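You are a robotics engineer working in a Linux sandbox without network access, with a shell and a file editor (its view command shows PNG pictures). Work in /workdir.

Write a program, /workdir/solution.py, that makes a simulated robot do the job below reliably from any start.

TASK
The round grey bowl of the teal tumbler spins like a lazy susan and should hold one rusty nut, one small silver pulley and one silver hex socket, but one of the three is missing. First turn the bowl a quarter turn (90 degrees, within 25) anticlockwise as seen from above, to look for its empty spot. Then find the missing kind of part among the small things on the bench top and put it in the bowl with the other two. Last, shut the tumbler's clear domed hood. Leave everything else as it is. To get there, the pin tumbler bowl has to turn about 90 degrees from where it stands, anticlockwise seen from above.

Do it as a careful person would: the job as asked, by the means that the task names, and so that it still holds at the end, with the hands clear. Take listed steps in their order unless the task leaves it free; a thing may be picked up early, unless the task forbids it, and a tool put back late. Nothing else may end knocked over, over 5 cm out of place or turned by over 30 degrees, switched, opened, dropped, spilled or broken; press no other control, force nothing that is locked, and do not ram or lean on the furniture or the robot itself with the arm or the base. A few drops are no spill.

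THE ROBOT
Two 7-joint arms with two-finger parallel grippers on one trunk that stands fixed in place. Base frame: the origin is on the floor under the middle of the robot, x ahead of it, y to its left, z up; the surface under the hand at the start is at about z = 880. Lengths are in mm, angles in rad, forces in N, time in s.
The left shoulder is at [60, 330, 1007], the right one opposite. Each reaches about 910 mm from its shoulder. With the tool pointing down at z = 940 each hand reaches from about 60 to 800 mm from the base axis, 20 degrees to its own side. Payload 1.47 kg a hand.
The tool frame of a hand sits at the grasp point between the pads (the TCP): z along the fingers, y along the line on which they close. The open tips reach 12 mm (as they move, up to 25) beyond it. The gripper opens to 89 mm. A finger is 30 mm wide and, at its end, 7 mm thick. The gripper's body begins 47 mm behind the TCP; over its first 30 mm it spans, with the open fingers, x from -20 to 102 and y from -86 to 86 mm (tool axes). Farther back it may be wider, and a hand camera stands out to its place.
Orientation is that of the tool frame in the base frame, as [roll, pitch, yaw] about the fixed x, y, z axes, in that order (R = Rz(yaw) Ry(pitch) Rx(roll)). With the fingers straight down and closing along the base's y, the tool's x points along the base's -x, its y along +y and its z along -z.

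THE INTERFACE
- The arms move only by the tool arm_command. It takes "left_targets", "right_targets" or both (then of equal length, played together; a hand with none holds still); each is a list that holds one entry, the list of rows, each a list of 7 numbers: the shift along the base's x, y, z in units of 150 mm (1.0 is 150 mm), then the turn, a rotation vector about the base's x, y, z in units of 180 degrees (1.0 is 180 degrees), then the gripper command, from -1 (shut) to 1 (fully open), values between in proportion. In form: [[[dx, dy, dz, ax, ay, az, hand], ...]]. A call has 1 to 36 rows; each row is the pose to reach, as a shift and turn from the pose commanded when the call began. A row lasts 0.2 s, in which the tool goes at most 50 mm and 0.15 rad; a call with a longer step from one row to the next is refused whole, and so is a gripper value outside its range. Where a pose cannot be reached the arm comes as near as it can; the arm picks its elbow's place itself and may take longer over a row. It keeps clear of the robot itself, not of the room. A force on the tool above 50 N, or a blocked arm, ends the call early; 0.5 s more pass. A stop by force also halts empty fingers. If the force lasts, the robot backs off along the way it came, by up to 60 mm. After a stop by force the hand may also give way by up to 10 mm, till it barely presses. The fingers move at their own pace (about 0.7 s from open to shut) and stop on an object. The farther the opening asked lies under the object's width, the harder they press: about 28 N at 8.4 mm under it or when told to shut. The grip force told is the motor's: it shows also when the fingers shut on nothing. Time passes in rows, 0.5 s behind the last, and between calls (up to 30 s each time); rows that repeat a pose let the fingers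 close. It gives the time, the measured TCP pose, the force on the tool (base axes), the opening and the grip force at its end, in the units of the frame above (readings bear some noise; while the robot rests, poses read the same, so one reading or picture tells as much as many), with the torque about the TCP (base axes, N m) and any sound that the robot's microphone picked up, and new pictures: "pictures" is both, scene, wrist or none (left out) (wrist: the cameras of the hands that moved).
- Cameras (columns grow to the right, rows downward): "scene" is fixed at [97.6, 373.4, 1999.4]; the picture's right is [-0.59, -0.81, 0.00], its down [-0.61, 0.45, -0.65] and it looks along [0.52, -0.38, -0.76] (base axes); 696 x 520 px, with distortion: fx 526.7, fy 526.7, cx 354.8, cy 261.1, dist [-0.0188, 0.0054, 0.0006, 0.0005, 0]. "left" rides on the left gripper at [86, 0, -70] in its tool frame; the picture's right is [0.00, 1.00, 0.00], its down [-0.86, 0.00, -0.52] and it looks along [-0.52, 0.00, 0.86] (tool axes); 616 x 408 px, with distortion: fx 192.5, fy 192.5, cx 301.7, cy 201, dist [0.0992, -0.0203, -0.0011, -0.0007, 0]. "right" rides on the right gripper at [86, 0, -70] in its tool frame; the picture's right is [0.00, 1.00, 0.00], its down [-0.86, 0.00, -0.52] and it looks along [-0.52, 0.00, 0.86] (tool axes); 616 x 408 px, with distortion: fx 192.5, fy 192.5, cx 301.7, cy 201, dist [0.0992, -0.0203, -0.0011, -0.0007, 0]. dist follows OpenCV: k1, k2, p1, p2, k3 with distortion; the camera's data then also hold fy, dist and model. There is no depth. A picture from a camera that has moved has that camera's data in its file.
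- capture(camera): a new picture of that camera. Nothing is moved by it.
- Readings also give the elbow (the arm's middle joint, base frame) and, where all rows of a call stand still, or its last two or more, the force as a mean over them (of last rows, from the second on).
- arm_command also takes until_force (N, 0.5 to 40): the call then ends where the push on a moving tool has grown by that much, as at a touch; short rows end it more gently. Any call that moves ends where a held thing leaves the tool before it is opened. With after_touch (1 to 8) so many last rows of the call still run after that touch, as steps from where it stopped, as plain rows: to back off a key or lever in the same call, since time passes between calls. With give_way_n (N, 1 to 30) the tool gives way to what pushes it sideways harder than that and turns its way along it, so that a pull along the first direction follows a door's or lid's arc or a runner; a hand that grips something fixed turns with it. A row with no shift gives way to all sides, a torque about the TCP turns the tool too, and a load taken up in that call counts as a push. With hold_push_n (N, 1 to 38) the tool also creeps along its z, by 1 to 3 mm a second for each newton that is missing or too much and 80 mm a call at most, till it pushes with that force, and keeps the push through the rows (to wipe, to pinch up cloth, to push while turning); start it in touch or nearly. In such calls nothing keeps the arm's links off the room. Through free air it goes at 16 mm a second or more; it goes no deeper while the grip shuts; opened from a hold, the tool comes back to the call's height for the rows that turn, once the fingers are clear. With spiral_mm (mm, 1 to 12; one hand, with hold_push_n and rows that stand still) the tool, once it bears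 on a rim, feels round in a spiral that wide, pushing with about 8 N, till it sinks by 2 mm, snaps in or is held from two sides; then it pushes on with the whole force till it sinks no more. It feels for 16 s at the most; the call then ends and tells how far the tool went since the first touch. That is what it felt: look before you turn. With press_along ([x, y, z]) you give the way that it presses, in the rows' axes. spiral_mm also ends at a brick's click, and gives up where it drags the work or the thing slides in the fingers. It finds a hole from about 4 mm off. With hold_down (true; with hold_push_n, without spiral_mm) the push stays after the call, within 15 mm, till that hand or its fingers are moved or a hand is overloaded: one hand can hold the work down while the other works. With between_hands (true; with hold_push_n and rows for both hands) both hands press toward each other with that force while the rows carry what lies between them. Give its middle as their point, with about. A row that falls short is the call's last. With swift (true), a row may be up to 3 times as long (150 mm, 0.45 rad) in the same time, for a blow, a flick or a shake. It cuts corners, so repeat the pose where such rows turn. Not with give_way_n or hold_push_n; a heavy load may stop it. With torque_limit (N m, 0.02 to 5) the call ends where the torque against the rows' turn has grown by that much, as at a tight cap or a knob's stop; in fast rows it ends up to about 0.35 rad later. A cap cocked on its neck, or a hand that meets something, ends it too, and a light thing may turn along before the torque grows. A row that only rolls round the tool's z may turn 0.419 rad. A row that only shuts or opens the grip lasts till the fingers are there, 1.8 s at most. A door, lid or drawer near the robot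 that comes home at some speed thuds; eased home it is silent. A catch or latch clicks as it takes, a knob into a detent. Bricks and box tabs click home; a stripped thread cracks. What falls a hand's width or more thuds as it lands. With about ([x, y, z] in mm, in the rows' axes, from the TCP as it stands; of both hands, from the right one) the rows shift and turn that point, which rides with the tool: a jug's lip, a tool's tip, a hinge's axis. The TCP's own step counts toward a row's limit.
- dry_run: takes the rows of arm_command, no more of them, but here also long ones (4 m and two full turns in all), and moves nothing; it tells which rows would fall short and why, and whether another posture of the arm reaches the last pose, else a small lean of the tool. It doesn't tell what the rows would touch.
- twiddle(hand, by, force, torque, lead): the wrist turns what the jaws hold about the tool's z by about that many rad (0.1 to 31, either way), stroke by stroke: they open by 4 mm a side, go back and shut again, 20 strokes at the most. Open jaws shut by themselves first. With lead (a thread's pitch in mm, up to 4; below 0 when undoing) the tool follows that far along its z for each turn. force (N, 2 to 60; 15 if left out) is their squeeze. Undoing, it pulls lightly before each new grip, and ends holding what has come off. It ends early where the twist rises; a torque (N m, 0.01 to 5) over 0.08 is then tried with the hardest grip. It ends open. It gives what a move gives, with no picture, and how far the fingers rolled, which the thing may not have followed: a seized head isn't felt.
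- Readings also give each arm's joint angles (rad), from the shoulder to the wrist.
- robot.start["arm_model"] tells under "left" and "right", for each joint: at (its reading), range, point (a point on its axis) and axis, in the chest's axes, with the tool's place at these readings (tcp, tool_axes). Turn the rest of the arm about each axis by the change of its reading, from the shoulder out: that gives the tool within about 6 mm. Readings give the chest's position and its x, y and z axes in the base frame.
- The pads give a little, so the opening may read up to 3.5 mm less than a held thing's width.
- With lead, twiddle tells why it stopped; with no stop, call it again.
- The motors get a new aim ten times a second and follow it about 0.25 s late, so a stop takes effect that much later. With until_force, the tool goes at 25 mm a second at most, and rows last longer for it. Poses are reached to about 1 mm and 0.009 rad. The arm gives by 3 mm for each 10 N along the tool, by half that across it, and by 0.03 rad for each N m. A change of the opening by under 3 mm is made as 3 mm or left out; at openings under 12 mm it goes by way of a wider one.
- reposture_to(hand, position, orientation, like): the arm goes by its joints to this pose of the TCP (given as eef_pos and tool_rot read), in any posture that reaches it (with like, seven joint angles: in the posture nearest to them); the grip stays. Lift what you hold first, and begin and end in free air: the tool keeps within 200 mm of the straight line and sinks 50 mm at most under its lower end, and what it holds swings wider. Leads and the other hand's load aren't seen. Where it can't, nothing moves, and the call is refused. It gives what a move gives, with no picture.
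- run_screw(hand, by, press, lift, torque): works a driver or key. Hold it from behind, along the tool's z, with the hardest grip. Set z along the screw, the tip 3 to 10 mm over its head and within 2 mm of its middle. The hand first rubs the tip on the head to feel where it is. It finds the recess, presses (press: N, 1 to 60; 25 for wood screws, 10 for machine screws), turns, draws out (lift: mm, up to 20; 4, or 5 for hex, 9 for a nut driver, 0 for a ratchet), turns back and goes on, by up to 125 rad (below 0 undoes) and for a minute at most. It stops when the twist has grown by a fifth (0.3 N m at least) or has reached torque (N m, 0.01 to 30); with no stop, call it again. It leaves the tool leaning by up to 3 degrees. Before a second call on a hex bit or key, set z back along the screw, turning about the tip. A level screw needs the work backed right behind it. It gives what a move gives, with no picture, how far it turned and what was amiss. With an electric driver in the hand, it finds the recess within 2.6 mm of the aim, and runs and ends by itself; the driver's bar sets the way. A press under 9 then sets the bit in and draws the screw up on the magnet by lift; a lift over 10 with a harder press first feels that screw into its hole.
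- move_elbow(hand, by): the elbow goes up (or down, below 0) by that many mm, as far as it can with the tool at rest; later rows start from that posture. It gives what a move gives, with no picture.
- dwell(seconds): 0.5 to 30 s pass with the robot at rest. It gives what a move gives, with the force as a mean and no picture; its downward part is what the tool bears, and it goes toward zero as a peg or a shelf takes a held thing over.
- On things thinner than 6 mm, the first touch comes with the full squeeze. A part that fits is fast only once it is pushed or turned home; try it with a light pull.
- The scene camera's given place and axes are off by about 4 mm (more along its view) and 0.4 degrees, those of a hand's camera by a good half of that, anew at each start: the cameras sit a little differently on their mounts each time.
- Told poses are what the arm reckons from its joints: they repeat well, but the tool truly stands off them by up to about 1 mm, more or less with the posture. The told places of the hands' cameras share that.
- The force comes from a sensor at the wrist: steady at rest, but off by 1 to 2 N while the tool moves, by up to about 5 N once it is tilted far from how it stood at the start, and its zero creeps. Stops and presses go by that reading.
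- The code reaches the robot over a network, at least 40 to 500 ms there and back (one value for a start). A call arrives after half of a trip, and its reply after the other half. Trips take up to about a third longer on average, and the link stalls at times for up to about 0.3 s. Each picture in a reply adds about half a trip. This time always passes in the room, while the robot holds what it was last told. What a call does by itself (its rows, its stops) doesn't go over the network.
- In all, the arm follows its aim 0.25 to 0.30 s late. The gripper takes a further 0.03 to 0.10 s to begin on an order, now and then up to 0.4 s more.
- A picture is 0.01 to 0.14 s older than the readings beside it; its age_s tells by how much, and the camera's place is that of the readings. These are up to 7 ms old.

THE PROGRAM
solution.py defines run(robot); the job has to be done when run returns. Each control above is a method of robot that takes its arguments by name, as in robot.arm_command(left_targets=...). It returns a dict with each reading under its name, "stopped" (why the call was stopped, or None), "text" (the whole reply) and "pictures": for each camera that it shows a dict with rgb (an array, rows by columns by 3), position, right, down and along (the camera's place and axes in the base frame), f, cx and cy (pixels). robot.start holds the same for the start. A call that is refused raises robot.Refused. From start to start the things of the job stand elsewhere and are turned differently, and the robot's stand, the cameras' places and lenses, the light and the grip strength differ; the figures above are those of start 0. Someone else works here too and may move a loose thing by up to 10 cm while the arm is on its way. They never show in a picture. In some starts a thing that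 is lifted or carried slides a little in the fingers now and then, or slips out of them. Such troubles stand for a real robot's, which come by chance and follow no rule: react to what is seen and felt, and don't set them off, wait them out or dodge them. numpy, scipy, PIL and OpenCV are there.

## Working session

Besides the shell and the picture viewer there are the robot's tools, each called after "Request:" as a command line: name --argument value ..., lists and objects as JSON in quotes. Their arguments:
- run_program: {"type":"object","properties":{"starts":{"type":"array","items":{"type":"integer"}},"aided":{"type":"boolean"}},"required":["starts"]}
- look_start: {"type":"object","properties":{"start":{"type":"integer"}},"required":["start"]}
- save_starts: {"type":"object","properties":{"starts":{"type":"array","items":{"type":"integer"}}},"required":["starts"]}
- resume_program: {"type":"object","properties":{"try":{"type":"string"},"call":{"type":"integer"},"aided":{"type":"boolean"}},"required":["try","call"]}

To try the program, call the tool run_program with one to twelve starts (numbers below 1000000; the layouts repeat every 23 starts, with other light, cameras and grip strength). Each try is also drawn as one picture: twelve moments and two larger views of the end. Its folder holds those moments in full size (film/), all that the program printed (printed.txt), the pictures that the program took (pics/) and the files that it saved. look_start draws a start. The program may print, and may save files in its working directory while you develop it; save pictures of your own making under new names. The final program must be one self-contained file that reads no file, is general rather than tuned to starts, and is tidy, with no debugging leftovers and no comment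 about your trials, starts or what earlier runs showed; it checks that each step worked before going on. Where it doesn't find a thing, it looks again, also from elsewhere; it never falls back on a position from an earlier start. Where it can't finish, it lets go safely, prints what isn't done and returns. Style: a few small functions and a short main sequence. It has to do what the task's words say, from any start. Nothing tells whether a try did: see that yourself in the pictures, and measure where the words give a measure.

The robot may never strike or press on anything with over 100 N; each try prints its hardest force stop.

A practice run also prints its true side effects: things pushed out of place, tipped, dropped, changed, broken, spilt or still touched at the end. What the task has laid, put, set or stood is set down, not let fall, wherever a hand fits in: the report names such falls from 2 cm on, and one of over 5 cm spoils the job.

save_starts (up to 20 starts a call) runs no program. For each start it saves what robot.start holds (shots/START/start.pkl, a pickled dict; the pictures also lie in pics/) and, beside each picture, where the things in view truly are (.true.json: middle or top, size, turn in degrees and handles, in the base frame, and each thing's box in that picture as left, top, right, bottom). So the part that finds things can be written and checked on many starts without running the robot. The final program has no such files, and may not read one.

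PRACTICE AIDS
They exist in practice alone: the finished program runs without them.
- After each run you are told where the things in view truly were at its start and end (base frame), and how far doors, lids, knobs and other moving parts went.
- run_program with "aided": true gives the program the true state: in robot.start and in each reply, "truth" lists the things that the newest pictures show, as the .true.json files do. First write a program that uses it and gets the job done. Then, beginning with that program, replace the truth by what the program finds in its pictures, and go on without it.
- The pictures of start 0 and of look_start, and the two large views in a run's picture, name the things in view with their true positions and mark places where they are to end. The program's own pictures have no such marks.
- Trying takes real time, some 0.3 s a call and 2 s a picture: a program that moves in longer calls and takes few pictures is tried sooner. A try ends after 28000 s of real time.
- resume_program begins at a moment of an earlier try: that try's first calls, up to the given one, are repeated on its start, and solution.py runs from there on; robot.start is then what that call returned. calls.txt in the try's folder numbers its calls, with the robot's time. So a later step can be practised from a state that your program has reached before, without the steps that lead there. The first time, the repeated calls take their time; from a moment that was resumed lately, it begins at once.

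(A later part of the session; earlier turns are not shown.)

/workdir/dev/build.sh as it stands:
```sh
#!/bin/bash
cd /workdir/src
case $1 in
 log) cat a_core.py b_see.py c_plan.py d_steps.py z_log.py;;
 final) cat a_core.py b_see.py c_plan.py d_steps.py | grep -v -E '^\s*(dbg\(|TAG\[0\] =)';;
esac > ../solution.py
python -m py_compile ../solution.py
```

Request:
run_program --starts '[276]' --aided true

```text
start 276: the program ran to its end; ended at 472 s after 296 calls; force stops 0; side effects: none; picture: runs/026_start276/film.png
truly, at the start (base frame, mm): pin tumbler bowl middle [614.0, 130.0, 988.0], turned to -0.0 degrees (shut 0.0, open 360.0); sixteen millimeter hex socket middle [581.0, -27.0, 897.0], turned -98.0 degrees; pin tumbler bowl floor top [614.0, 130.0, 976.0], turned -90.0 degrees; pin tumbler hood middle [716.0, 130.0, 1227.0], turned to 110.0 degrees (shut 0.0, open 110.0); paint shaker lid middle [609.0, -250.0, 1124.0], turned to -0.0 degrees (shut 0.0, open 110.0); settled yellow quart paint can middle [375.0, -450.0, 941.0], turned -90.0 degrees; powder coat oven door middle [485.0, 570.0, 1068.0], turned to -0.0 degrees (shut 0.0, open 85.0); paint shaker timer dial middle [491.0, -332.0, 924.0], turned to 0.0 degrees (shut 0.0, open 120.0); powder coat oven timer dial middle [481.0, 448.0, 924.0], turned to 0.0 degrees (shut 0.0, open 120.0); paint shaker cradle middle [614.0, -250.0, 998.0], slid to -0.0 (shut -30.0, open 30.0); lead screw coupler middle [508.0, 300.0, 892.0], turned 90.0 degrees; pin tumbler start button middle [506.0, 190.0, 905.0], slid to -0.0 (shut 0.0, open 3.0); paint shaker start button middle [496.0, -170.0, 905.0], slid to -0.0 (shut 0.0, open 3.0); belt pulley middle [584.0, 130.0,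 984.0], turned 90.0 degrees; powder coat oven heat dial middle [481.0, 570.0, 924.0], turned to 0.0 degrees (shut 0.0, open 120.0); paint shaker middle [620.0, -250.0, 1000.0], turned -90.0 degrees
truly, at the end (base frame, mm): pin tumbler bowl middle [614.0, 130.0, 988.0], turned to 90.3 degrees (shut 0.0, open 360.0); sixteen millimeter hex socket middle [597.0, 139.0, 989.0], turned -114.0 degrees; pin tumbler hood middle [602.0, 130.0, 1054.0], turned to -0.0 degrees (shut 0.0, open 110.0); settled yellow quart paint can middle [375.0, -450.0, 941.0], turned -90.0 degrees; belt pulley middle [614.0, 100.0, 984.0], turned -180.0 degrees; pin tumbler timer dial middle [501.0, 68.0, 924.0], turned to 0.0 degrees (shut 0.0, open 120.0); frothy silicone cup middle [365.0, -730.0, 920.0], turned 90.0 degrees; pin tumbler start button middle [506.0, 190.0, 905.0], slid to -0.0 (shut 0.0, open 3.0)
truly, parts that move: pin tumbler bowl turns from 0 (shut) to 360 (open) degrees: -0 at the start, -0 to 90.4 on the way, 90.3 at the end; pin tumbler hood turns from 0 (shut) to 110 (open) degrees: 110 at the start, -0 to 110 on the way, -0 at the end; paint shaker lid turns from 0 (shut) to 110 (open) degrees: -0 at the start, -0 to -0 on the way, -0 at the end; powder coat oven door turns from 0 (shut) to 85 (open) degrees: -0 at the start, -0 to -0 on the way, -0 at the end; paint shaker timer dial turns from 0 (shut) to 120 (open) degrees: 0 at the start, 0 to 0 on the way, 0 at the end; powder coat oven timer dial turns from 0 (shut) to 120 (open) degrees: 0 at the start, 0 to 0 on the way, 0 at the end; paint shaker cradle slides from -30 (shut) to 30 (open) mm: -0 at the start, -0 to -0 on the way, -0 at the end; pin tumbler start button slides from 0 (shut) to 3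 (open) mm: -0 at the start, -0 to -0 on the way, -0 at the end
Trying again: the hex socket did not come with the hand
SLIP 254.9 [415.0, 130.0, 1084.9] [[[365.0, 220.0, 893.0]], [[365.0, 220.0, 893.0]], [[365.0, 220.0, 893.0]], [[365.0, 220.0, 893.0]], [[365.0, 220.0, 893.0]], [[365.0, 220.0, 893.0]], [[365.0, 220.0, 893.0]], [[365.0, 220.0, 893.0]], [[365.0, 220.0, 893.0]], [[365.0, 220.0, 893.0]], [[365.0, 220.0, 893.0]], [[365.0, 220.0, 893.0]], [[365.0, 220.0, 893.0]], [[365.0, 220.0, 893.0]]] []
Trying again: the part slipped out
```

```bash
cd /workdir && bash dev/build.sh final && md5sum solution.py old/final_a.py
```

```text
3429ab5db6a940385b493ee9611d7edd  solution.py
3429ab5db6a940385b493ee9611d7edd  old/final_a.py
```

Request:
run_program --starts '[288,289,290,291,292,293,294,295,296,297,298]'

```text
start 288: the program ran to its end; ended at 390 s after 219 calls; force stops 0; side effects: none; picture: runs/027_start288/film.png
truly, at the start (base frame, mm): pin tumbler bowl middle [664.0, 80.0, 988.0], turned to -0.0 degrees (shut 0.0, open 360.0); sixteen millimeter hex socket middle [554.0, -119.0, 897.0], turned 165.0 degrees; pin tumbler bowl floor top [664.0, 80.0, 976.0], turned -90.0 degrees; pin tumbler hood middle [766.0, 80.0, 1227.0], turned to 110.0 degrees (shut 0.0, open 110.0); powder coat oven door middle [535.0, 520.0, 1068.0], turned to -0.0 degrees (shut 0.0, open 85.0); settled yellow quart paint can middle [425.0, -500.0, 941.0], turned -90.0 degrees; paint shaker lid middle [659.0, -300.0, 1124.0], turned to -0.0 degrees (shut 0.0, open 110.0); powder coat oven timer dial middle [531.0, 398.0, 924.0], turned to 0.0 degrees (shut 0.0, open 120.0); paint shaker timer dial middle [541.0, -382.0, 924.0], turned to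 0.0 degrees (shut 0.0, open 120.0); paint shaker start button middle [546.0, -220.0, 905.0], slid to -0.0 (shut 0.0, open 3.0); paint shaker cradle middle [664.0, -300.0, 998.0], slid to -0.0 (shut -30.0, open 30.0); powder coat oven heat dial middle [531.0, 520.0, 924.0], turned to 0.0 degrees (shut 0.0, open 120.0); lead screw coupler middle [558.0, 250.0, 892.0], turned 90.0 degrees; pin tumbler start button middle [556.0, 140.0, 905.0], slid to -0.0 (shut 0.0, open 3.0); paint shaker middle [670.0, -300.0, 1000.0], turned -90.0 degrees
truly, at the end (base frame, mm): pin tumbler bowl middle [664.0, 80.0, 988.0], turned to 89.7 degrees (shut 0.0, open 360.0); sixteen millimeter hex socket middle [643.0, 91.0, 993.0], turned 166.0 degrees; pin tumbler bowl floor top [664.0, 80.0, 976.0], turned 0.0 degrees; pin tumbler hood middle [652.0, 80.0, 1054.0], turned to -0.0 degrees (shut 0.0, open 110.0); settled yellow quart paint can middle [425.0, -500.0, 941.0], turned -90.0 degrees; belt pulley middle [664.0, 50.0, 984.0], turned 180.0 degrees; pin tumbler timer dial middle [551.0, 18.0, 924.0], turned to 0.0 degrees (shut 0.0, open 120.0); pin tumbler start button middle [556.0, 140.0, 905.0], slid to -0.0 (shut 0.0, open 3.0)
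truly, parts that move: pin tumbler bowl turns from 0 (shut) to 360 (open) degrees: -0 at the start, -0 to 89.8 on the way, 89.7 at the end; pin tumbler hood turns from 0 (shut) to 110 (open) degrees: 110 at the start, -0 to 110 on the way, -0 at the end; powder coat oven door turns from 0 (shut) to 85 (open) degrees: -0 at the start, -0 to -0 on the way, -0 at the end; paint shaker lid turns from 0 (shut) to 110 (open) degrees: -0 at the start, -0 to -0 on the way, -0 at the end; powder coat oven timer dial turns from 0 (shut) to 120 (open) degrees: 0 at the start, 0 to 0 on the way, 0 at the end; paint shaker timer dial turns from 0 (shut) to 120 (open) degrees: 0 at the start, 0 to 0 on the way, 0 at the end; paint shaker start button slides from 0 (shut) to 3 (open) mm: -0 at the start, -0 to -0 on the way, -0 at the end; paint shaker cradle slides from -30 (shut) to 30 (open) mm: -0 at the start, -0 to -0 on the way, -0 at the end

start 289: the program ran to its end; ended at 265 s after 168 calls; force stops 0; side effects: none; picture: runs/027_start289/film.png
truly, at the start (base frame, mm): pin tumbler bowl middle [614.0, 130.0, 988.0], turned to -0.0 degrees (shut 0.0, open 360.0); sixteen millimeter hex socket middle [332.0, -119.0, 897.0], turned -90.0 degrees; pin tumbler bowl floor top [614.0, 130.0, 976.0], turned -90.0 degrees; pin tumbler hood middle [716.0, 130.0, 1227.0], turned to 110.0 degrees (shut 0.0, open 110.0); paint shaker lid middle [609.0, -250.0, 1124.0], turned to -0.0 degrees (shut 0.0, open 110.0); settled yellow quart paint can middle [375.0, -450.0, 941.0], turned -90.0 degrees; powder coat oven door middle [485.0, 570.0, 1068.0], turned to -0.0 degrees (shut 0.0, open 85.0); paint shaker timer dial middle [491.0, -332.0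, 924.0], turned to 0.0 degrees (shut 0.0, open 120.0); powder coat oven timer dial middle [481.0, 448.0, 924.0], turned to 0.0 degrees (shut 0.0, open 120.0); paint shaker cradle middle [614.0, -250.0, 998.0], slid to -0.0 (shut -30.0, open 30.0); lead screw coupler middle [508.0, 300.0, 892.0], turned 90.0 degrees; pin tumbler start button middle [506.0, 190.0, 905.0], slid to -0.0 (shut 0.0, open 3.0); paint shaker start button middle [496.0, -170.0, 905.0], slid to -0.0 (shut 0.0, open 3.0); belt pulley middle [584.0, 130.0, 984.0], turned 90.0 degrees; powder coat oven heat dial middle [481.0, 570.0, 924.0], turned to 0.0 degrees (shut 0.0, open 120.0); paint shaker middle [620.0, -250.0, 1000.0], turned -90.0 degrees
truly, at the end (base frame, mm): pin tumbler bowl middle [614.0, 130.0, 988.0], turned to 91.6 degrees (shut 0.0, open 360.0); sixteen millimeter hex socket middle [593.0, 137.0, 993.0], turned -86.0 degrees; pin tumbler bowl floor top [614.0, 130.0, 976.0], turned 2.0 degrees; pin tumbler hood middle [602.0, 130.0, 1054.0], turned to -0.0 degrees (shut 0.0, open 110.0); settled yellow quart paint can middle [375.0, -450.0, 941.0], turned -90.0 degrees; belt pulley middle [615.0, 100.0, 984.0], turned -178.0 degrees; frothy silicone cup middle [365.0, -730.0, 920.0], turned 90.0 degrees; pin tumbler timer dial middle [501.0, 68.0, 924.0], turned to 0.0 degrees (shut 0.0, open 120.0); pin tumbler start button middle [506.0, 190.0, 905.0], slid to -0.0 (shut 0.0, open 3.0)
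truly, parts that move: pin tumbler bowl turns from 0 (shut) to 360 (open) degrees: -0 at the start, -0.4 to 91.6 on the way, 91.6 at the end; pin tumbler hood turns from 0 (shut) to 110 (open) degrees: 110 at the start, -0 to 110 on the way, -0 at the end; paint shaker lid turns from 0 (shut) to 110 (open) degrees: -0 at the start, -0 to -0 on the way, -0 at the end; powder coat oven door turns from 0 (shut) to 85 (open) degrees: -0 at the start, -0 to -0 on the way, -0 at the end; paint shaker timer dial turns from 0 (shut) to 120 (open) degrees: 0 at the start, 0 to 0 on the way, 0 at the end; powder coat oven timer dial turns from 0 (shut) to 120 (open) degrees: 0 at the start, 0 to 0 on the way, 0 at the end; paint shaker cradle slides from -30 (shut) to 30 (open) mm: -0 at the start, -0 to -0 on the way, -0 at the end; pin tumbler start button slides from 0 (shut) to 3 (open) mm: -0 at the start, -0 to -0 on the way, -0 at the end

start 290: the program ran to its end; ended at 282 s after 163 calls; force stops 0; side effects: none; picture: runs/027_start290/film.png
truly, at the start (base frame, mm): pin tumbler bowl middle [664.0, 130.0, 988.0], turned to -0.0 degrees (shut 0.0, open 360.0); sixteen millimeter hex socket middle [429.0, -47.0, 897.0], turned 163.0 degrees; pin tumbler bowl floor top [664.0, 130.0, 976.0], turned -90.0 degrees; pin tumbler hood middle [766.0, 130.0, 1227.0], turned to 110.0 degrees (shut 0.0, open 110.0); settled yellow quart paint can middle [425.0, -450.0, 941.0], turned -90.0 degrees; powder coat oven door middle [535.0, 570.0, 1068.0], turned to -0.0 degrees (shut 0.0, open 85.0); paint shaker lid middle [659.0, -250.0, 1124.0], turned to -0.0 degrees (shut 0.0, open 110.0); paint shaker timer dial middle [541.0, -332.0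, 924.0], turned to 0.0 degrees (shut 0.0, open 120.0); powder coat oven timer dial middle [531.0, 448.0, 924.0], turned to 0.0 degrees (shut 0.0, open 120.0); lead screw coupler middle [558.0, 300.0, 892.0], turned 90.0 degrees; paint shaker cradle middle [664.0, -250.0, 998.0], slid to -0.0 (shut -30.0, open 30.0); pin tumbler start button middle [556.0, 190.0, 905.0], slid to -0.0 (shut 0.0, open 3.0); paint shaker start button middle [546.0, -170.0, 905.0], slid to -0.0 (shut 0.0, open 3.0); powder coat oven heat dial middle [531.0, 570.0, 924.0], turned to 0.0 degrees (shut 0.0, open 120.0); belt pulley middle [634.0, 130.0, 984.0], turned 90.0 degrees
truly, at the end (base frame, mm): pin tumbler bowl middle [664.0, 130.0, 988.0], turned to 89.6 degrees (shut 0.0, open 360.0); sixteen millimeter hex socket middle [642.0, 141.0, 993.0], turned 153.0 degrees; pin tumbler bowl floor top [664.0, 130.0, 976.0], turned 0.0 degrees; pin tumbler hood middle [652.0, 130.0, 1054.0], turned to -0.0 degrees (shut 0.0, open 110.0); settled yellow quart paint can middle [425.0, -450.0, 941.0], turned -90.0 degrees; belt pulley middle [664.0, 100.0, 984.0], turned 180.0 degrees; pin tumbler timer dial middle [551.0, 68.0, 924.0], turned to 0.0 degrees (shut 0.0, open 120.0); pin tumbler start button middle [556.0, 190.0, 905.0], slid to -0.0 (shut 0.0, open 3.0); frothy silicone cup middle [415.0, -730.0, 920.0], turned 90.0 degrees
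truly, parts that move: pin tumbler bowl turns from 0 (shut) to 360 (open) degrees: -0 at the start, -0 to 89.6 on the way, 89.6 at the end; pin tumbler hood turns from 0 (shut) to 110 (open) degrees: 110 at the start, -0 to 110 on the way, -0 at the end; powder coat oven door turns from 0 (shut) to 85 (open) degrees: -0 at the start, -0 to -0 on the way, -0 at the end; paint shaker lid turns from 0 (shut) to 110 (open) degrees: -0 at the start, -0 to -0 on the way, -0 at the end; paint shaker timer dial turns from 0 (shut) to 120 (open) degrees: 0 at the start, 0 to 0 on the way, 0 at the end; powder coat oven timer dial turns from 0 (shut) to 120 (open) degrees: 0 at the start, 0 to 0 on the way, 0 at the end; paint shaker cradle slides from -30 (shut) to 30 (open) mm: -0 at the start, -0 to -0 on the way, -0 at the end; pin tumbler start button slides from 0 (shut) to 3 (open) mm: -0 at the start, -0 to -0 on the way, -0 at the end

start 291: the program ran to its end; ended at 380 s after 229 calls; force stops 0; side effects: none; picture: runs/027_start291/film.png
truly, at the start (base frame, mm): pin tumbler bowl middle [614.0, 130.0, 988.0], turned to -0.0 degrees (shut 0.0, open 360.0); sixteen millimeter hex socket middle [540.0, -59.0, 897.0], turned 105.0 degrees; pin tumbler bowl floor top [614.0, 130.0, 976.0], turned -90.0 degrees; pin tumbler hood middle [716.0, 130.0, 1227.0], turned to 110.0 degrees (shut 0.0, open 110.0); paint shaker lid middle [609.0, -250.0, 1124.0], turned to -0.0 degrees (shut 0.0, open 110.0); settled yellow quart paint can middle [375.0, -450.0, 941.0], turned -90.0 degrees; powder coat oven door middle [485.0, 570.0, 1068.0], turned to -0.0 degrees (shut 0.0, open 85.0); paint shaker timer dial middle [491.0, -332.0, 924.0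], turned to 0.0 degrees (shut 0.0, open 120.0); powder coat oven timer dial middle [481.0, 448.0, 924.0], turned to 0.0 degrees (shut 0.0, open 120.0); paint shaker cradle middle [614.0, -250.0, 998.0], slid to -0.0 (shut -30.0, open 30.0); lead screw coupler middle [508.0, 300.0, 892.0], turned 90.0 degrees; pin tumbler start button middle [506.0, 190.0, 905.0], slid to -0.0 (shut 0.0, open 3.0); paint shaker start button middle [496.0, -170.0, 905.0], slid to -0.0 (shut 0.0, open 3.0); belt pulley middle [584.0, 130.0, 984.0], turned 90.0 degrees; powder coat oven heat dial middle [481.0, 570.0, 924.0], turned to 0.0 degrees (shut 0.0, open 120.0); paint shaker middle [620.0, -250.0, 1000.0], turned -90.0 degrees
truly, at the end (base frame, mm): pin tumbler bowl middle [614.0, 130.0, 988.0], turned to 89.0 degrees (shut 0.0, open 360.0); sixteen millimeter hex socket middle [593.0, 138.0, 993.0], turned 127.0 degrees; pin tumbler hood middle [602.0, 130.0, 1054.0], turned to -0.0 degrees (shut 0.0, open 110.0); settled yellow quart paint can middle [375.0, -450.0, 941.0], turned -90.0 degrees; belt pulley middle [613.0, 100.0, 984.0], turned 179.0 degrees; frothy silicone cup middle [365.0, -730.0, 920.0], turned 90.0 degrees; pin tumbler timer dial middle [501.0, 68.0, 924.0], turned to 0.0 degrees (shut 0.0, open 120.0); pin tumbler start button middle [506.0, 190.0, 905.0], slid to -0.0 (shut 0.0, open 3.0)
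truly, parts that move: pin tumbler bowl turns from 0 (shut) to 360 (open) degrees: -0 at the start, -0 to 89.4 on the way, 89 at the end; pin tumbler hood turns from 0 (shut) to 110 (open) degrees: 110 at the start, -0 to 110 on the way, -0 at the end; paint shaker lid turns from 0 (shut) to 110 (open) degrees: -0 at the start, -0 to -0 on the way, -0 at the end; powder coat oven door turns from 0 (shut) to 85 (open) degrees: -0 at the start, -0 to -0 on the way, -0 at the end; paint shaker timer dial turns from 0 (shut) to 120 (open) degrees: 0 at the start, 0 to 0 on the way, 0 at the end; powder coat oven timer dial turns from 0 (shut) to 120 (open) degrees: 0 at the start, 0 to 0 on the way, 0 at the end; paint shaker cradle slides from -30 (shut) to 30 (open) mm: -0 at the start, -0 to -0 on the way, -0 at the end; pin tumbler start button slides from 0 (shut) to 3 (open) mm: -0 at the start, -0 to -0 on the way, -0 at the end

start 292: the program ran to its end; ended at 432 s after 283 calls; force stops 0; side effects: none; picture: runs/027_start292/film.png
truly, at the start (base frame, mm): pin tumbler bowl middle [614.0, 130.0, 988.0], turned to -0.0 degrees (shut 0.0, open 360.0); sixteen millimeter hex socket middle [503.0, -53.0, 897.0], turned 52.0 degrees; pin tumbler hood middle [716.0, 130.0, 1227.0], turned to 110.0 degrees (shut 0.0, open 110.0); paint shaker lid middle [609.0, -250.0, 1124.0], turned to -0.0 degrees (shut 0.0, open 110.0); settled yellow quart paint can middle [375.0, -450.0, 941.0], turned -90.0 degrees; powder coat oven door middle [485.0, 570.0, 1068.0], turned to -0.0 degrees (shut 0.0, open 85.0); paint shaker timer dial middle [491.0, -332.0, 924.0], turned to 0.0 degrees (shut 0.0, open 120.0); powder coat oven timer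 dial middle [481.0, 448.0, 924.0], turned to 0.0 degrees (shut 0.0, open 120.0); paint shaker cradle middle [614.0, -250.0, 998.0], slid to -0.0 (shut -30.0, open 30.0); lead screw coupler middle [508.0, 300.0, 892.0], turned 90.0 degrees; pin tumbler start button middle [506.0, 190.0, 905.0], slid to -0.0 (shut 0.0, open 3.0); paint shaker start button middle [496.0, -170.0, 905.0], slid to -0.0 (shut 0.0, open 3.0); belt pulley middle [584.0, 130.0, 984.0], turned 90.0 degrees; powder coat oven heat dial middle [481.0, 570.0, 924.0], turned to 0.0 degrees (shut 0.0, open 120.0); paint shaker middle [620.0, -250.0, 1000.0], turned -90.0 degrees; pin tumbler timer dial middle [501.0, 68.0, 924.0], turned to 0.0 degrees (shut 0.0, open 120.0)
truly, at the end (base frame, mm): pin tumbler bowl middle [614.0, 130.0, 988.0], turned to 88.5 degrees (shut 0.0, open 360.0); sixteen millimeter hex socket middle [590.0, 140.0, 993.0], turned 57.0 degrees; pin tumbler bowl floor top [614.0, 130.0, 976.0], turned -2.0 degrees; pin tumbler hood middle [602.0, 130.0, 1054.0], turned to -0.0 degrees (shut 0.0, open 110.0); settled yellow quart paint can middle [375.0, -450.0, 941.0], turned -90.0 degrees; frothy silicone cup middle [365.0, -730.0, 920.0], turned 90.0 degrees; belt pulley middle [613.0, 100.0, 984.0], turned 178.0 degrees; pin tumbler timer dial middle [501.0, 68.0, 924.0], turned to 0.0 degrees (shut 0.0, open 120.0); pin tumbler start button middle [506.0, 190.0, 905.0], slid to -0.0 (shut 0.0, open 3.0)
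truly, parts that move: pin tumbler bowl turns from 0 (shut) to 360 (open) degrees: -0 at the start, -0.7 to 88.6 on the way, 88.5 at the end; pin tumbler hood turns from 0 (shut) to 110 (open) degrees: 110 at the start, -0 to 110 on the way, -0 at the end; paint shaker lid turns from 0 (shut) to 110 (open) degrees: -0 at the start, -0 to -0 on the way, -0 at the end; powder coat oven door turns from 0 (shut) to 85 (open) degrees: -0 at the start, -0 to -0 on the way, -0 at the end; paint shaker timer dial turns from 0 (shut) to 120 (open) degrees: 0 at the start, 0 to 0 on the way, 0 at the end; powder coat oven timer dial turns from 0 (shut) to 120 (open) degrees: 0 at the start, 0 to 0 on the way, 0 at the end; paint shaker cradle slides from -30 (shut) to 30 (open) mm: -0 at the start, -0 to -0 on the way, -0 at the end; pin tumbler start button slides from 0 (shut) to 3 (open) mm: -0 at the start, -0 to -0 on the way, -0 at the end
Trying again: the part slipped out
Trying again: the part slipped out

start 293: the program ran to its end; ended at 480 s after 287 calls; force stops 0; side effects: none; picture: runs/027_start293/film.png
truly, at the start (base frame, mm): pin tumbler bowl middle [614.0, 130.0, 988.0], turned to -0.0 degrees (shut 0.0, open 360.0); sixteen millimeter hex socket middle [450.0, -170.0, 897.0], turned -93.0 degrees; pin tumbler bowl floor top [614.0, 130.0, 976.0], turned -90.0 degrees; pin tumbler hood middle [716.0, 130.0, 1227.0], turned to 110.0 degrees (shut 0.0, open 110.0); paint shaker lid middle [609.0, -250.0, 1124.0], turned to -0.0 degrees (shut 0.0, open 110.0); settled yellow quart paint can middle [375.0, -450.0, 941.0], turned -90.0 degrees; powder coat oven door middle [485.0, 570.0, 1068.0], turned to -0.0 degrees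 (shut 0.0, open 85.0); paint shaker timer dial middle [491.0, -332.0, 924.0], turned to 0.0 degrees (shut 0.0, open 120.0); powder coat oven timer dial middle [481.0, 448.0, 924.0], turned to 0.0 degrees (shut 0.0, open 120.0); paint shaker cradle middle [614.0, -250.0, 998.0], slid to -0.0 (shut -30.0, open 30.0); lead screw coupler middle [508.0, 300.0, 892.0], turned 90.0 degrees; pin tumbler start button middle [506.0, 190.0, 905.0], slid to -0.0 (shut 0.0, open 3.0); paint shaker start button middle [496.0, -170.0, 905.0], slid to -0.0 (shut 0.0, open 3.0); belt pulley middle [584.0, 130.0, 984.0], turned 90.0 degrees; powder coat oven heat dial middle [481.0, 570.0, 924.0], turned to 0.0 degrees (shut 0.0, open 120.0); paint shaker middle [620.0, -250.0, 1000.0], turned -90.0 degrees
truly, at the end (base frame, mm): pin tumbler bowl middle [614.0, 130.0, 988.0], turned to 89.7 degrees (shut 0.0, open 360.0); sixteen millimeter hex socket middle [593.0, 141.0, 993.0], turned -68.0 degrees; pin tumbler bowl floor top [614.0, 130.0, 976.0], turned 0.0 degrees; pin tumbler hood middle [602.0, 130.0, 1054.0], turned to -0.0 degrees (shut 0.0, open 110.0); settled yellow quart paint can middle [375.0, -450.0, 941.0], turned -90.0 degrees; belt pulley middle [614.0, 100.0, 984.0], turned 180.0 degrees; frothy silicone cup middle [365.0, -730.0, 920.0], turned 90.0 degrees; pin tumbler timer dial middle [501.0, 68.0, 924.0], turned to 0.0 degrees (shut 0.0, open 120.0); pin tumbler start button middle [506.0, 190.0, 905.0], slid to -0.0 (shut 0.0, open 3.0)
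truly, parts that move: pin tumbler bowl turns from 0 (shut) to 360 (open) degrees: -0 at the start, -0 to 89.7 on the way, 89.7 at the end; pin tumbler hood turns from 0 (shut) to 110 (open) degrees: 110 at the start, -0 to 110 on the way, -0 at the end; paint shaker lid turns from 0 (shut) to 110 (open) degrees: -0 at the start, -0 to -0 on the way, -0 at the end; powder coat oven door turns from 0 (shut) to 85 (open) degrees: -0 at the start, -0 to -0 on the way, -0 at the end; paint shaker timer dial turns from 0 (shut) to 120 (open) degrees: 0 at the start, 0 to 0 on the way, 0 at the end; powder coat oven timer dial turns from 0 (shut) to 120 (open) degrees: 0 at the start, 0 to 0 on the way, 0 at the end; paint shaker cradle slides from -30 (shut) to 30 (open) mm: -0 at the start, -0 to -0 on the way, -0 at the end; pin tumbler start button slides from 0 (shut) to 3 (open) mm: -0 at the start, -0 to -0 on the way, -0 at the end
Trying again: the hex socket did not come with the hand

start 294: the program ran to its end; ended at 305 s after 159 calls; force stops 0; side effects: none; picture: runs/027_start294/film.png
truly, at the start (base frame, mm): pin tumbler bowl middle [664.0, 80.0, 988.0], turned to -0.0 degrees (shut 0.0, open 360.0); sixteen millimeter hex socket middle [484.0, -27.0, 897.0], turned 145.0 degrees; pin tumbler bowl floor top [664.0, 80.0, 976.0], turned -90.0 degrees; pin tumbler hood middle [766.0, 80.0, 1227.0], turned to 110.0 degrees (shut 0.0, open 110.0); powder coat oven door middle [535.0, 520.0, 1068.0], turned to -0.0 degrees (shut 0.0, open 85.0); settled yellow quart paint can middle [425.0, -500.0, 941.0], turned -90.0 degrees; paint shaker lid middle [659.0, -300.0, 1124.0], turned to -0.0 degrees (shut 0.0, open 110.0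); powder coat oven timer dial middle [531.0, 398.0, 924.0], turned to 0.0 degrees (shut 0.0, open 120.0); paint shaker timer dial middle [541.0, -382.0, 924.0], turned to 0.0 degrees (shut 0.0, open 120.0); paint shaker start button middle [546.0, -220.0, 905.0], slid to -0.0 (shut 0.0, open 3.0); paint shaker cradle middle [664.0, -300.0, 998.0], slid to -0.0 (shut -30.0, open 30.0); powder coat oven heat dial middle [531.0, 520.0, 924.0], turned to 0.0 degrees (shut 0.0, open 120.0); lead screw coupler middle [558.0, 250.0, 892.0], turned 90.0 degrees; pin tumbler start button middle [556.0, 140.0, 905.0], slid to -0.0 (shut 0.0, open 3.0); paint shaker middle [670.0, -300.0, 1000.0], turned -90.0 degrees
truly, at the end (base frame, mm): pin tumbler bowl middle [664.0, 80.0, 988.0], turned to 86.8 degrees (shut 0.0, open 360.0); sixteen millimeter hex socket middle [640.0, 90.0, 993.0], turned 145.0 degrees; pin tumbler bowl floor top [664.0, 80.0, 976.0], turned -3.0 degrees; pin tumbler hood middle [652.0, 80.0, 1054.0], turned to -0.0 degrees (shut 0.0, open 110.0); settled yellow quart paint can middle [425.0, -500.0, 941.0], turned -90.0 degrees; belt pulley middle [662.0, 50.0, 984.0], turned 177.0 degrees; pin tumbler timer dial middle [551.0, 18.0, 924.0], turned to 0.0 degrees (shut 0.0, open 120.0); pin tumbler start button middle [556.0, 140.0, 905.0], slid to -0.0 (shut 0.0, open 3.0)
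truly, parts that move: pin tumbler bowl turns from 0 (shut) to 360 (open) degrees: -0 at the start, -0.2 to 86.8 on the way, 86.8 at the end; pin tumbler hood turns from 0 (shut) to 110 (open) degrees: 110 at the start, -0 to 110 on the way, -0 at the end; powder coat oven door turns from 0 (shut) to 85 (open) degrees: -0 at the start, -0 to -0 on the way, -0 at the end; paint shaker lid turns from 0 (shut) to 110 (open) degrees: -0 at the start, -0 to -0 on the way, -0 at the end; powder coat oven timer dial turns from 0 (shut) to 120 (open) degrees: 0 at the start, 0 to 0 on the way, 0 at the end; paint shaker timer dial turns from 0 (shut) to 120 (open) degrees: 0 at the start, 0 to 0 on the way, 0 at the end; paint shaker start button slides from 0 (shut) to 3 (open) mm: -0 at the start, -0 to -0 on the way, -0 at the end; paint shaker cradle slides from -30 (shut) to 30 (open) mm: -0 at the start, -0 to -0 on the way, -0 at the end

start 295: the program ran to its end; ended at 313 s after 168 calls; force stops 0; side effects: none; picture: runs/027_start295/film.png
truly, at the start (base frame, mm): pin tumbler bowl middle [614.0, 130.0, 988.0], turned to -0.0 degrees (shut 0.0, open 360.0); sixteen millimeter hex socket middle [334.0, -239.0, 897.0], turned -69.0 degrees; pin tumbler bowl floor top [614.0, 130.0, 976.0], turned -90.0 degrees; pin tumbler hood middle [716.0, 130.0, 1227.0], turned to 110.0 degrees (shut 0.0, open 110.0); paint shaker lid middle [609.0, -250.0, 1124.0], turned to -0.0 degrees (shut 0.0, open 110.0); settled yellow quart paint can middle [375.0, -450.0, 941.0], turned -90.0 degrees; powder coat oven door middle [485.0, 570.0, 1068.0], turned to -0.0 degrees (shut 0.0, open 85.0); paint shaker timer dial middle [491.0, -332.0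, 924.0], turned to 0.0 degrees (shut 0.0, open 120.0); powder coat oven timer dial middle [481.0, 448.0, 924.0], turned to 0.0 degrees (shut 0.0, open 120.0); paint shaker cradle middle [614.0, -250.0, 998.0], slid to -0.0 (shut -30.0, open 30.0); lead screw coupler middle [508.0, 300.0, 892.0], turned 90.0 degrees; pin tumbler start button middle [506.0, 190.0, 905.0], slid to -0.0 (shut 0.0, open 3.0); paint shaker start button middle [496.0, -170.0, 905.0], slid to -0.0 (shut 0.0, open 3.0); belt pulley middle [584.0, 130.0, 984.0], turned 90.0 degrees; powder coat oven heat dial middle [481.0, 570.0, 924.0], turned to 0.0 degrees (shut 0.0, open 120.0); paint shaker middle [620.0, -250.0, 1000.0], turned -90.0 degrees
truly, at the end (base frame, mm): pin tumbler bowl middle [614.0, 130.0, 988.0], turned to 89.2 degrees (shut 0.0, open 360.0); sixteen millimeter hex socket middle [592.0, 141.0, 993.0], turned -79.0 degrees; pin tumbler bowl floor top [614.0, 130.0, 976.0], turned -1.0 degrees; pin tumbler hood middle [602.0, 130.0, 1054.0], turned to -0.0 degrees (shut 0.0, open 110.0); settled yellow quart paint can middle [375.0, -450.0, 941.0], turned -90.0 degrees; belt pulley middle [614.0, 100.0, 984.0], turned 179.0 degrees; frothy silicone cup middle [365.0, -730.0, 920.0], turned 90.0 degrees; pin tumbler timer dial middle [501.0, 68.0, 924.0], turned to 0.0 degrees (shut 0.0, open 120.0); pin tumbler start button middle [506.0, 190.0, 905.0], slid to -0.0 (shut 0.0, open 3.0)
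truly, parts that move: pin tumbler bowl turns from 0 (shut) to 360 (open) degrees: -0 at the start, -0.3 to 89.2 on the way, 89.2 at the end; pin tumbler hood turns from 0 (shut) to 110 (open) degrees: 110 at the start, -0 to 110 on the way, -0 at the end; paint shaker lid turns from 0 (shut) to 110 (open) degrees: -0 at the start, -0 to -0 on the way, -0 at the end; powder coat oven door turns from 0 (shut) to 85 (open) degrees: -0 at the start, -0 to -0 on the way, -0 at the end; paint shaker timer dial turns from 0 (shut) to 120 (open) degrees: 0 at the start, 0 to 0 on the way, 0 at the end; powder coat oven timer dial turns from 0 (shut) to 120 (open) degrees: 0 at the start, 0 to 0 on the way, 0 at the end; paint shaker cradle slides from -30 (shut) to 30 (open) mm: -0 at the start, -0 to -0 on the way, -0 at the end; pin tumbler start button slides from 0 (shut) to 3 (open) mm: -0 at the start, -0 to -0 on the way, -0 at the end

start 296: the program ran to its end; ended at 471 s after 215 calls; force stops 0; side effects: none; picture: runs/027_start296/film.png
truly, at the start (base frame, mm): pin tumbler bowl middle [714.0, 80.0, 988.0], turned to -0.0 degrees (shut 0.0, open 360.0); sixteen millimeter hex socket middle [792.0, -105.0, 897.0], turned -153.0 degrees; pin tumbler bowl floor top [714.0, 80.0, 976.0], turned -90.0 degrees; pin tumbler hood middle [816.0, 80.0, 1227.0], turned to 110.0 degrees (shut 0.0, open 110.0); powder coat oven door middle [585.0, 520.0, 1068.0], turned to -0.0 degrees (shut 0.0, open 85.0); settled yellow quart paint can middle [475.0, -500.0, 941.0], turned -90.0 degrees; paint shaker lid middle [709.0, -300.0, 1124.0], turned to -0.0 degrees (shut 0.0, open 110.0); powder coat oven timer dial middle [581.0, 398.0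, 924.0], turned to 0.0 degrees (shut 0.0, open 120.0); paint shaker timer dial middle [591.0, -382.0, 924.0], turned to 0.0 degrees (shut 0.0, open 120.0); paint shaker start button middle [596.0, -220.0, 905.0], slid to -0.0 (shut 0.0, open 3.0); powder coat oven heat dial middle [581.0, 520.0, 924.0], turned to 0.0 degrees (shut 0.0, open 120.0); lead screw coupler middle [608.0, 250.0, 892.0], turned 90.0 degrees
truly, at the end (base frame, mm): pin tumbler bowl middle [714.0, 80.0, 988.0], turned to 90.6 degrees (shut 0.0, open 360.0); sixteen millimeter hex socket middle [692.0, 90.0, 993.0], turned -146.0 degrees; pin tumbler bowl floor top [714.0, 80.0, 976.0], turned 1.0 degrees; pin tumbler hood middle [702.0, 80.0, 1054.0], turned to -0.0 degrees (shut 0.0, open 110.0); belt pulley middle [714.0, 50.0, 984.0], turned -179.0 degrees; pin tumbler timer dial middle [601.0, 18.0, 924.0], turned to 0.0 degrees (shut 0.0, open 120.0); settled yellow quart paint can middle [475.0, -500.0, 941.0], turned -90.0 degrees; pin tumbler start button middle [606.0, 140.0, 905.0], slid to -0.0 (shut 0.0, open 3.0)
truly, parts that move: pin tumbler bowl turns from 0 (shut) to 360 (open) degrees: -0 at the start, -0.5 to 90.9 on the way, 90.6 at the end; pin tumbler hood turns from 0 (shut) to 110 (open) degrees: 110 at the start, -0 to 110 on the way, -0 at the end; powder coat oven door turns from 0 (shut) to 85 (open) degrees: -0 at the start, -0 to -0 on the way, -0 at the end; paint shaker lid turns from 0 (shut) to 110 (open) degrees: -0 at the start, -0 to -0 on the way, -0 at the end; powder coat oven timer dial turns from 0 (shut) to 120 (open) degrees: 0 at the start, 0 to 0 on the way, 0 at the end; paint shaker timer dial turns from 0 (shut) to 120 (open) degrees: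 0 at the start, 0 to 0 on the way, 0 at the end; paint shaker start button slides from 0 (shut) to 3 (open) mm: -0 at the start, -0 to -0 on the way, -0 at the end; powder coat oven heat dial turns from 0 (shut) to 120 (open) degrees: 0 at the start, 0 to 0 on the way, 0 at the end

start 297: the program ran to its end; ended at 362 s after 168 calls; force stops 0; side effects: none; picture: runs/027_start297/film.png
truly, at the start (base frame, mm): pin tumbler bowl middle [614.0, 130.0, 988.0], turned to -0.0 degrees (shut 0.0, open 360.0); sixteen millimeter hex socket middle [387.0, -187.0, 897.0], turned -101.0 degrees; pin tumbler bowl floor top [614.0, 130.0, 976.0], turned -90.0 degrees; pin tumbler hood middle [716.0, 130.0, 1227.0], turned to 110.0 degrees (shut 0.0, open 110.0); paint shaker lid middle [609.0, -250.0, 1124.0], turned to -0.0 degrees (shut 0.0, open 110.0); settled yellow quart paint can middle [375.0, -450.0, 941.0], turned -90.0 degrees; powder coat oven door middle [485.0, 570.0, 1068.0], turned to -0.0 degrees (shut 0.0, open 85.0); paint shaker timer dial middle [491.0, -332.0, 924.0], turned to 0.0 degrees (shut 0.0, open 120.0); powder coat oven timer dial middle [481.0, 448.0, 924.0], turned to 0.0 degrees (shut 0.0, open 120.0); paint shaker cradle middle [614.0, -250.0, 998.0], slid to -0.0 (shut -30.0, open 30.0); lead screw coupler middle [508.0, 300.0, 892.0], turned 90.0 degrees; pin tumbler start button middle [506.0, 190.0, 905.0], slid to -0.0 (shut 0.0, open 3.0); paint shaker start button middle [496.0, -170.0, 905.0], slid to -0.0 (shut 0.0, open 3.0); belt pulley middle [584.0, 130.0, 984.0], turned 90.0 degrees; powder coat oven heat dial middle [481.0, 570.0, 924.0], turned to 0.0 degrees (shut 0.0, open 120.0);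 paint shaker middle [620.0, -250.0, 1000.0], turned -90.0 degrees
truly, at the end (base frame, mm): pin tumbler bowl middle [614.0, 130.0, 988.0], turned to 86.8 degrees (shut 0.0, open 360.0); sixteen millimeter hex socket middle [590.0, 140.0, 993.0], turned -68.0 degrees; pin tumbler bowl floor top [614.0, 130.0, 976.0], turned -3.0 degrees; pin tumbler hood middle [602.0, 130.0, 1054.0], turned to -0.0 degrees (shut 0.0, open 110.0); settled yellow quart paint can middle [375.0, -450.0, 941.0], turned -90.0 degrees; belt pulley middle [612.0, 100.0, 984.0], turned 177.0 degrees; frothy silicone cup middle [365.0, -730.0, 920.0], turned 90.0 degrees; pin tumbler timer dial middle [501.0, 68.0, 924.0], turned to 0.0 degrees (shut 0.0, open 120.0); pin tumbler start button middle [506.0, 190.0, 905.0], slid to -0.0 (shut 0.0, open 3.0)
truly, parts that move: pin tumbler bowl turns from 0 (shut) to 360 (open) degrees: -0 at the start, -1.1 to 86.9 on the way, 86.8 at the end; pin tumbler hood turns from 0 (shut) to 110 (open) degrees: 110 at the start, -0 to 110 on the way, -0 at the end; paint shaker lid turns from 0 (shut) to 110 (open) degrees: -0 at the start, -0 to -0 on the way, -0 at the end; powder coat oven door turns from 0 (shut) to 85 (open) degrees: -0 at the start, -0 to -0 on the way, -0 at the end; paint shaker timer dial turns from 0 (shut) to 120 (open) degrees: 0 at the start, 0 to 0 on the way, 0 at the end; powder coat oven timer dial turns from 0 (shut) to 120 (open) degrees: 0 at the start, 0 to 0 on the way, 0 at the end; paint shaker cradle slides from -30 (shut) to 30 (open) mm: -0 at the start, -0 to -0 on the way, -0 at the end; pin tumbler start button slides from 0 (shut) to 3 (open) mm: -0 at the start, -0 to -0 on the way, -0 at the end

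start 298: the program ran to its end; ended at 398 s after 215 calls; force stops 0; side effects: none; picture: runs/027_start298/film.png
truly, at the start (base frame, mm): pin tumbler bowl middle [664.0, 30.0, 988.0], turned to -0.0 degrees (shut 0.0, open 360.0); sixteen millimeter hex socket middle [573.0, -179.0, 897.0], turned -177.0 degrees; pin tumbler bowl floor top [664.0, 30.0, 976.0], turned -90.0 degrees; pin tumbler hood middle [766.0, 30.0, 1227.0], turned to 110.0 degrees (shut 0.0, open 110.0); powder coat oven door middle [535.0, 470.0, 1068.0], turned to -0.0 degrees (shut 0.0, open 85.0); paint shaker lid middle [659.0, -350.0, 1124.0], turned to -0.0 degrees (shut 0.0, open 110.0); powder coat oven timer dial middle [531.0, 348.0, 924.0], turned to 0.0 degrees (shut 0.0, open 120.0); settled yellow quart paint can middle [425.0, -550.0, 941.0], turned -90.0 degrees; paint shaker timer dial middle [541.0, -432.0, 924.0], turned to 0.0 degrees (shut 0.0, open 120.0); powder coat oven heat dial middle [531.0, 470.0, 924.0], turned to 0.0 degrees (shut 0.0, open 120.0); paint shaker start button middle [546.0, -270.0, 905.0], slid to -0.0 (shut 0.0, open 3.0); paint shaker cradle middle [664.0, -350.0, 998.0], slid to -0.0 (shut -30.0, open 30.0); lead screw coupler middle [558.0, 200.0, 892.0], turned 90.0 degrees; paint shaker middle [670.0, -350.0, 1000.0], turned -90.0 degrees
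truly, at the end (base frame, mm): pin tumbler bowl middle [664.0, 30.0, 988.0], turned to 89.6 degrees (shut 0.0, open 360.0); sixteen millimeter hex socket middle [643.0, 37.0, 993.0], turned 95.0 degrees; pin tumbler bowl floor top [664.0, 30.0, 976.0], turned 0.0 degrees; pin tumbler hood middle [652.0, 30.0, 1054.0], turned to -0.0 degrees (shut 0.0, open 110.0); settled yellow quart paint can middle [425.0, -550.0, 941.0], turned -90.0 degrees; belt pulley middle [664.0, 0.0, 984.0], turned 180.0 degrees; pin tumbler timer dial middle [551.0, -32.0, 924.0], turned to 0.0 degrees (shut 0.0, open 120.0); pin tumbler start button middle [556.0, 90.0, 905.0], slid to -0.0 (shut 0.0, open 3.0)
truly, parts that move: pin tumbler bowl turns from 0 (shut) to 360 (open) degrees: -0 at the start, -0 to 89.7 on the way, 89.6 at the end; pin tumbler hood turns from 0 (shut) to 110 (open) degrees: 110 at the start, -0 to 110 on the way, -0 at the end; powder coat oven door turns from 0 (shut) to 85 (open) degrees: -0 at the start, -0 to -0 on the way, -0 at the end; paint shaker lid turns from 0 (shut) to 110 (open) degrees: -0 at the start, -0 to -0 on the way, -0 at the end; powder coat oven timer dial turns from 0 (shut) to 120 (open) degrees: 0 at the start, 0 to 0 on the way, 0 at the end; paint shaker timer dial turns from 0 (shut) to 120 (open) degrees: 0 at the start, 0 to 0 on the way, 0 at the end; powder coat oven heat dial turns from 0 (shut) to 120 (open) degrees: 0 at the start, 0 to 0 on the way, 0 at the end; paint shaker start button slides from 0 (shut) to 3 (open) mm: -0 at the start, -0 to -0 on the way, -0 at the end
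Trying again: the hex socket did not come with the hand
```

```bash
cd /workdir && python - <<'E'
import cv2,numpy as np,glob,json
ims=[]
for r in sorted(glob.glob('runs/022_*')+glob.glob('runs/027_*')):
    p=sorted(glob.glob(r+'/pics/*_left.png'))
    # the last look into the bowl is the second of a pair of bowl views before the hood views
    im=cv2.imread(sorted(glob.glob(r+'/film/*'))[-1])
    hsv=im.astype(int); teal=(np.minimum(hsv[...,0],hsv[...,1])>1.5*hsv[...,2]+15)&(hsv[...,0]<1.25*hsv[...,1])
    n,lab,st,c=cv2.connectedComponentsWithStats(cv2.morphologyEx(teal.astype(np.uint8),cv2.MORPH_CLOSE,np.ones((15,15))))
    k=1+np.argmax(st[1:,4]); x,y=c[k].astype(int)
    im=cv2.copyMakeBorder(im,150,150,150,150,cv2.BORDER_CONSTANT)
    crop=cv2.resize(im[y+150-100:y+150+70,x+150-80:x+150+130],None,fx=1.5,fy=1.5,interpolation=cv2.INTER_CUBIC)
    ims.append(cv2.putText(crop,r[-3:],(4,18),0,.6,(0,0,255),2))
ims.append(ims[0]*0)
cv2.imwrite('/tmp/s3.png',np.vstack([np.hstack(ims[i:i+6]) for i in range(0,24,6)]))
E
md5sum solution.py old/final_a.py runs/027_start298/solution.py runs/022_start276/solution.py; grep -c "" solution.py; grep -n "#" solution.py | grep -v -- "-----"; grep -H . runs/022_*/printed.txt runs/027_*/printed.txt | cut -c1-140
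```

```text
3429ab5db6a940385b493ee9611d7edd  solution.py
3429ab5db6a940385b493ee9611d7edd  old/final_a.py
3429ab5db6a940385b493ee9611d7edd  runs/027_start298/solution.py
3429ab5db6a940385b493ee9611d7edd  runs/022_start276/solution.py
924
17:WRIST_REACH = 645  # from the shoulder
18:LOOKOUT = np.array([330, 130, BENCH + 350])  # in front of the chest, high over the bench's edge
19:EASY_POSTURE = [0.3, -0.8, 0.6, 2.3, -1.25, 1.0, 1.45]  # rad, far from the joints' limits
21:# The tumbler's build, in its own frame: z along the bowl's axis, x towards its back.
29:HANDLE = np.array([-220, 0, -117])  # the middle of the shut hood's handle, from the hinge
32:UPRIGHT = 10  # the most that the hand can lean inside the bowl
34:# Places for the hand in that frame: x, y, height over the bench, heading and tilt.
47:Part = namedtuple("Part", "kind foot lying score")  # lying: the heading of its axis, None if it stands
223:        self.tone = np.dstack([red - green, green - blue, green])  # redness, yellowness, brightness
500:        if earlier:  # more views must not clear the machines' row, as steel doors mirror the wood
503:        tall = ndimage.grey_opening(ndimage.grey_closing(self.taken, 19), 25)  # closed, as mirrors show wood too
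812:    for _ in range(3):  # one slip can end more than one move
runs/022_start276/printed.txt:Trying again: the hex socket did not come with the hand
runs/022_start276/printed.txt:Trying again: the part slipped out
runs/022_start276/printed.txt:Not done: adding the missing part, shutting the hood (no hex socket is to be seen on the bench)
runs/022_start282/printed.txt:Trying again: the hex socket did not come with the hand
runs/022_start283/printed.txt:Trying again: the hex socket did not come with the hand
runs/022_start285/printed.txt:Trying again: the part slipped out
runs/027_start292/printed.txt:Trying again: the part slipped out
runs/027_start292/printed.txt:Trying again: the part slipped out
runs/027_start293/printed.txt:Trying again: the hex socket did not come with the hand
runs/027_start298/printed.txt:Trying again: the hex socket did not come with the hand
```

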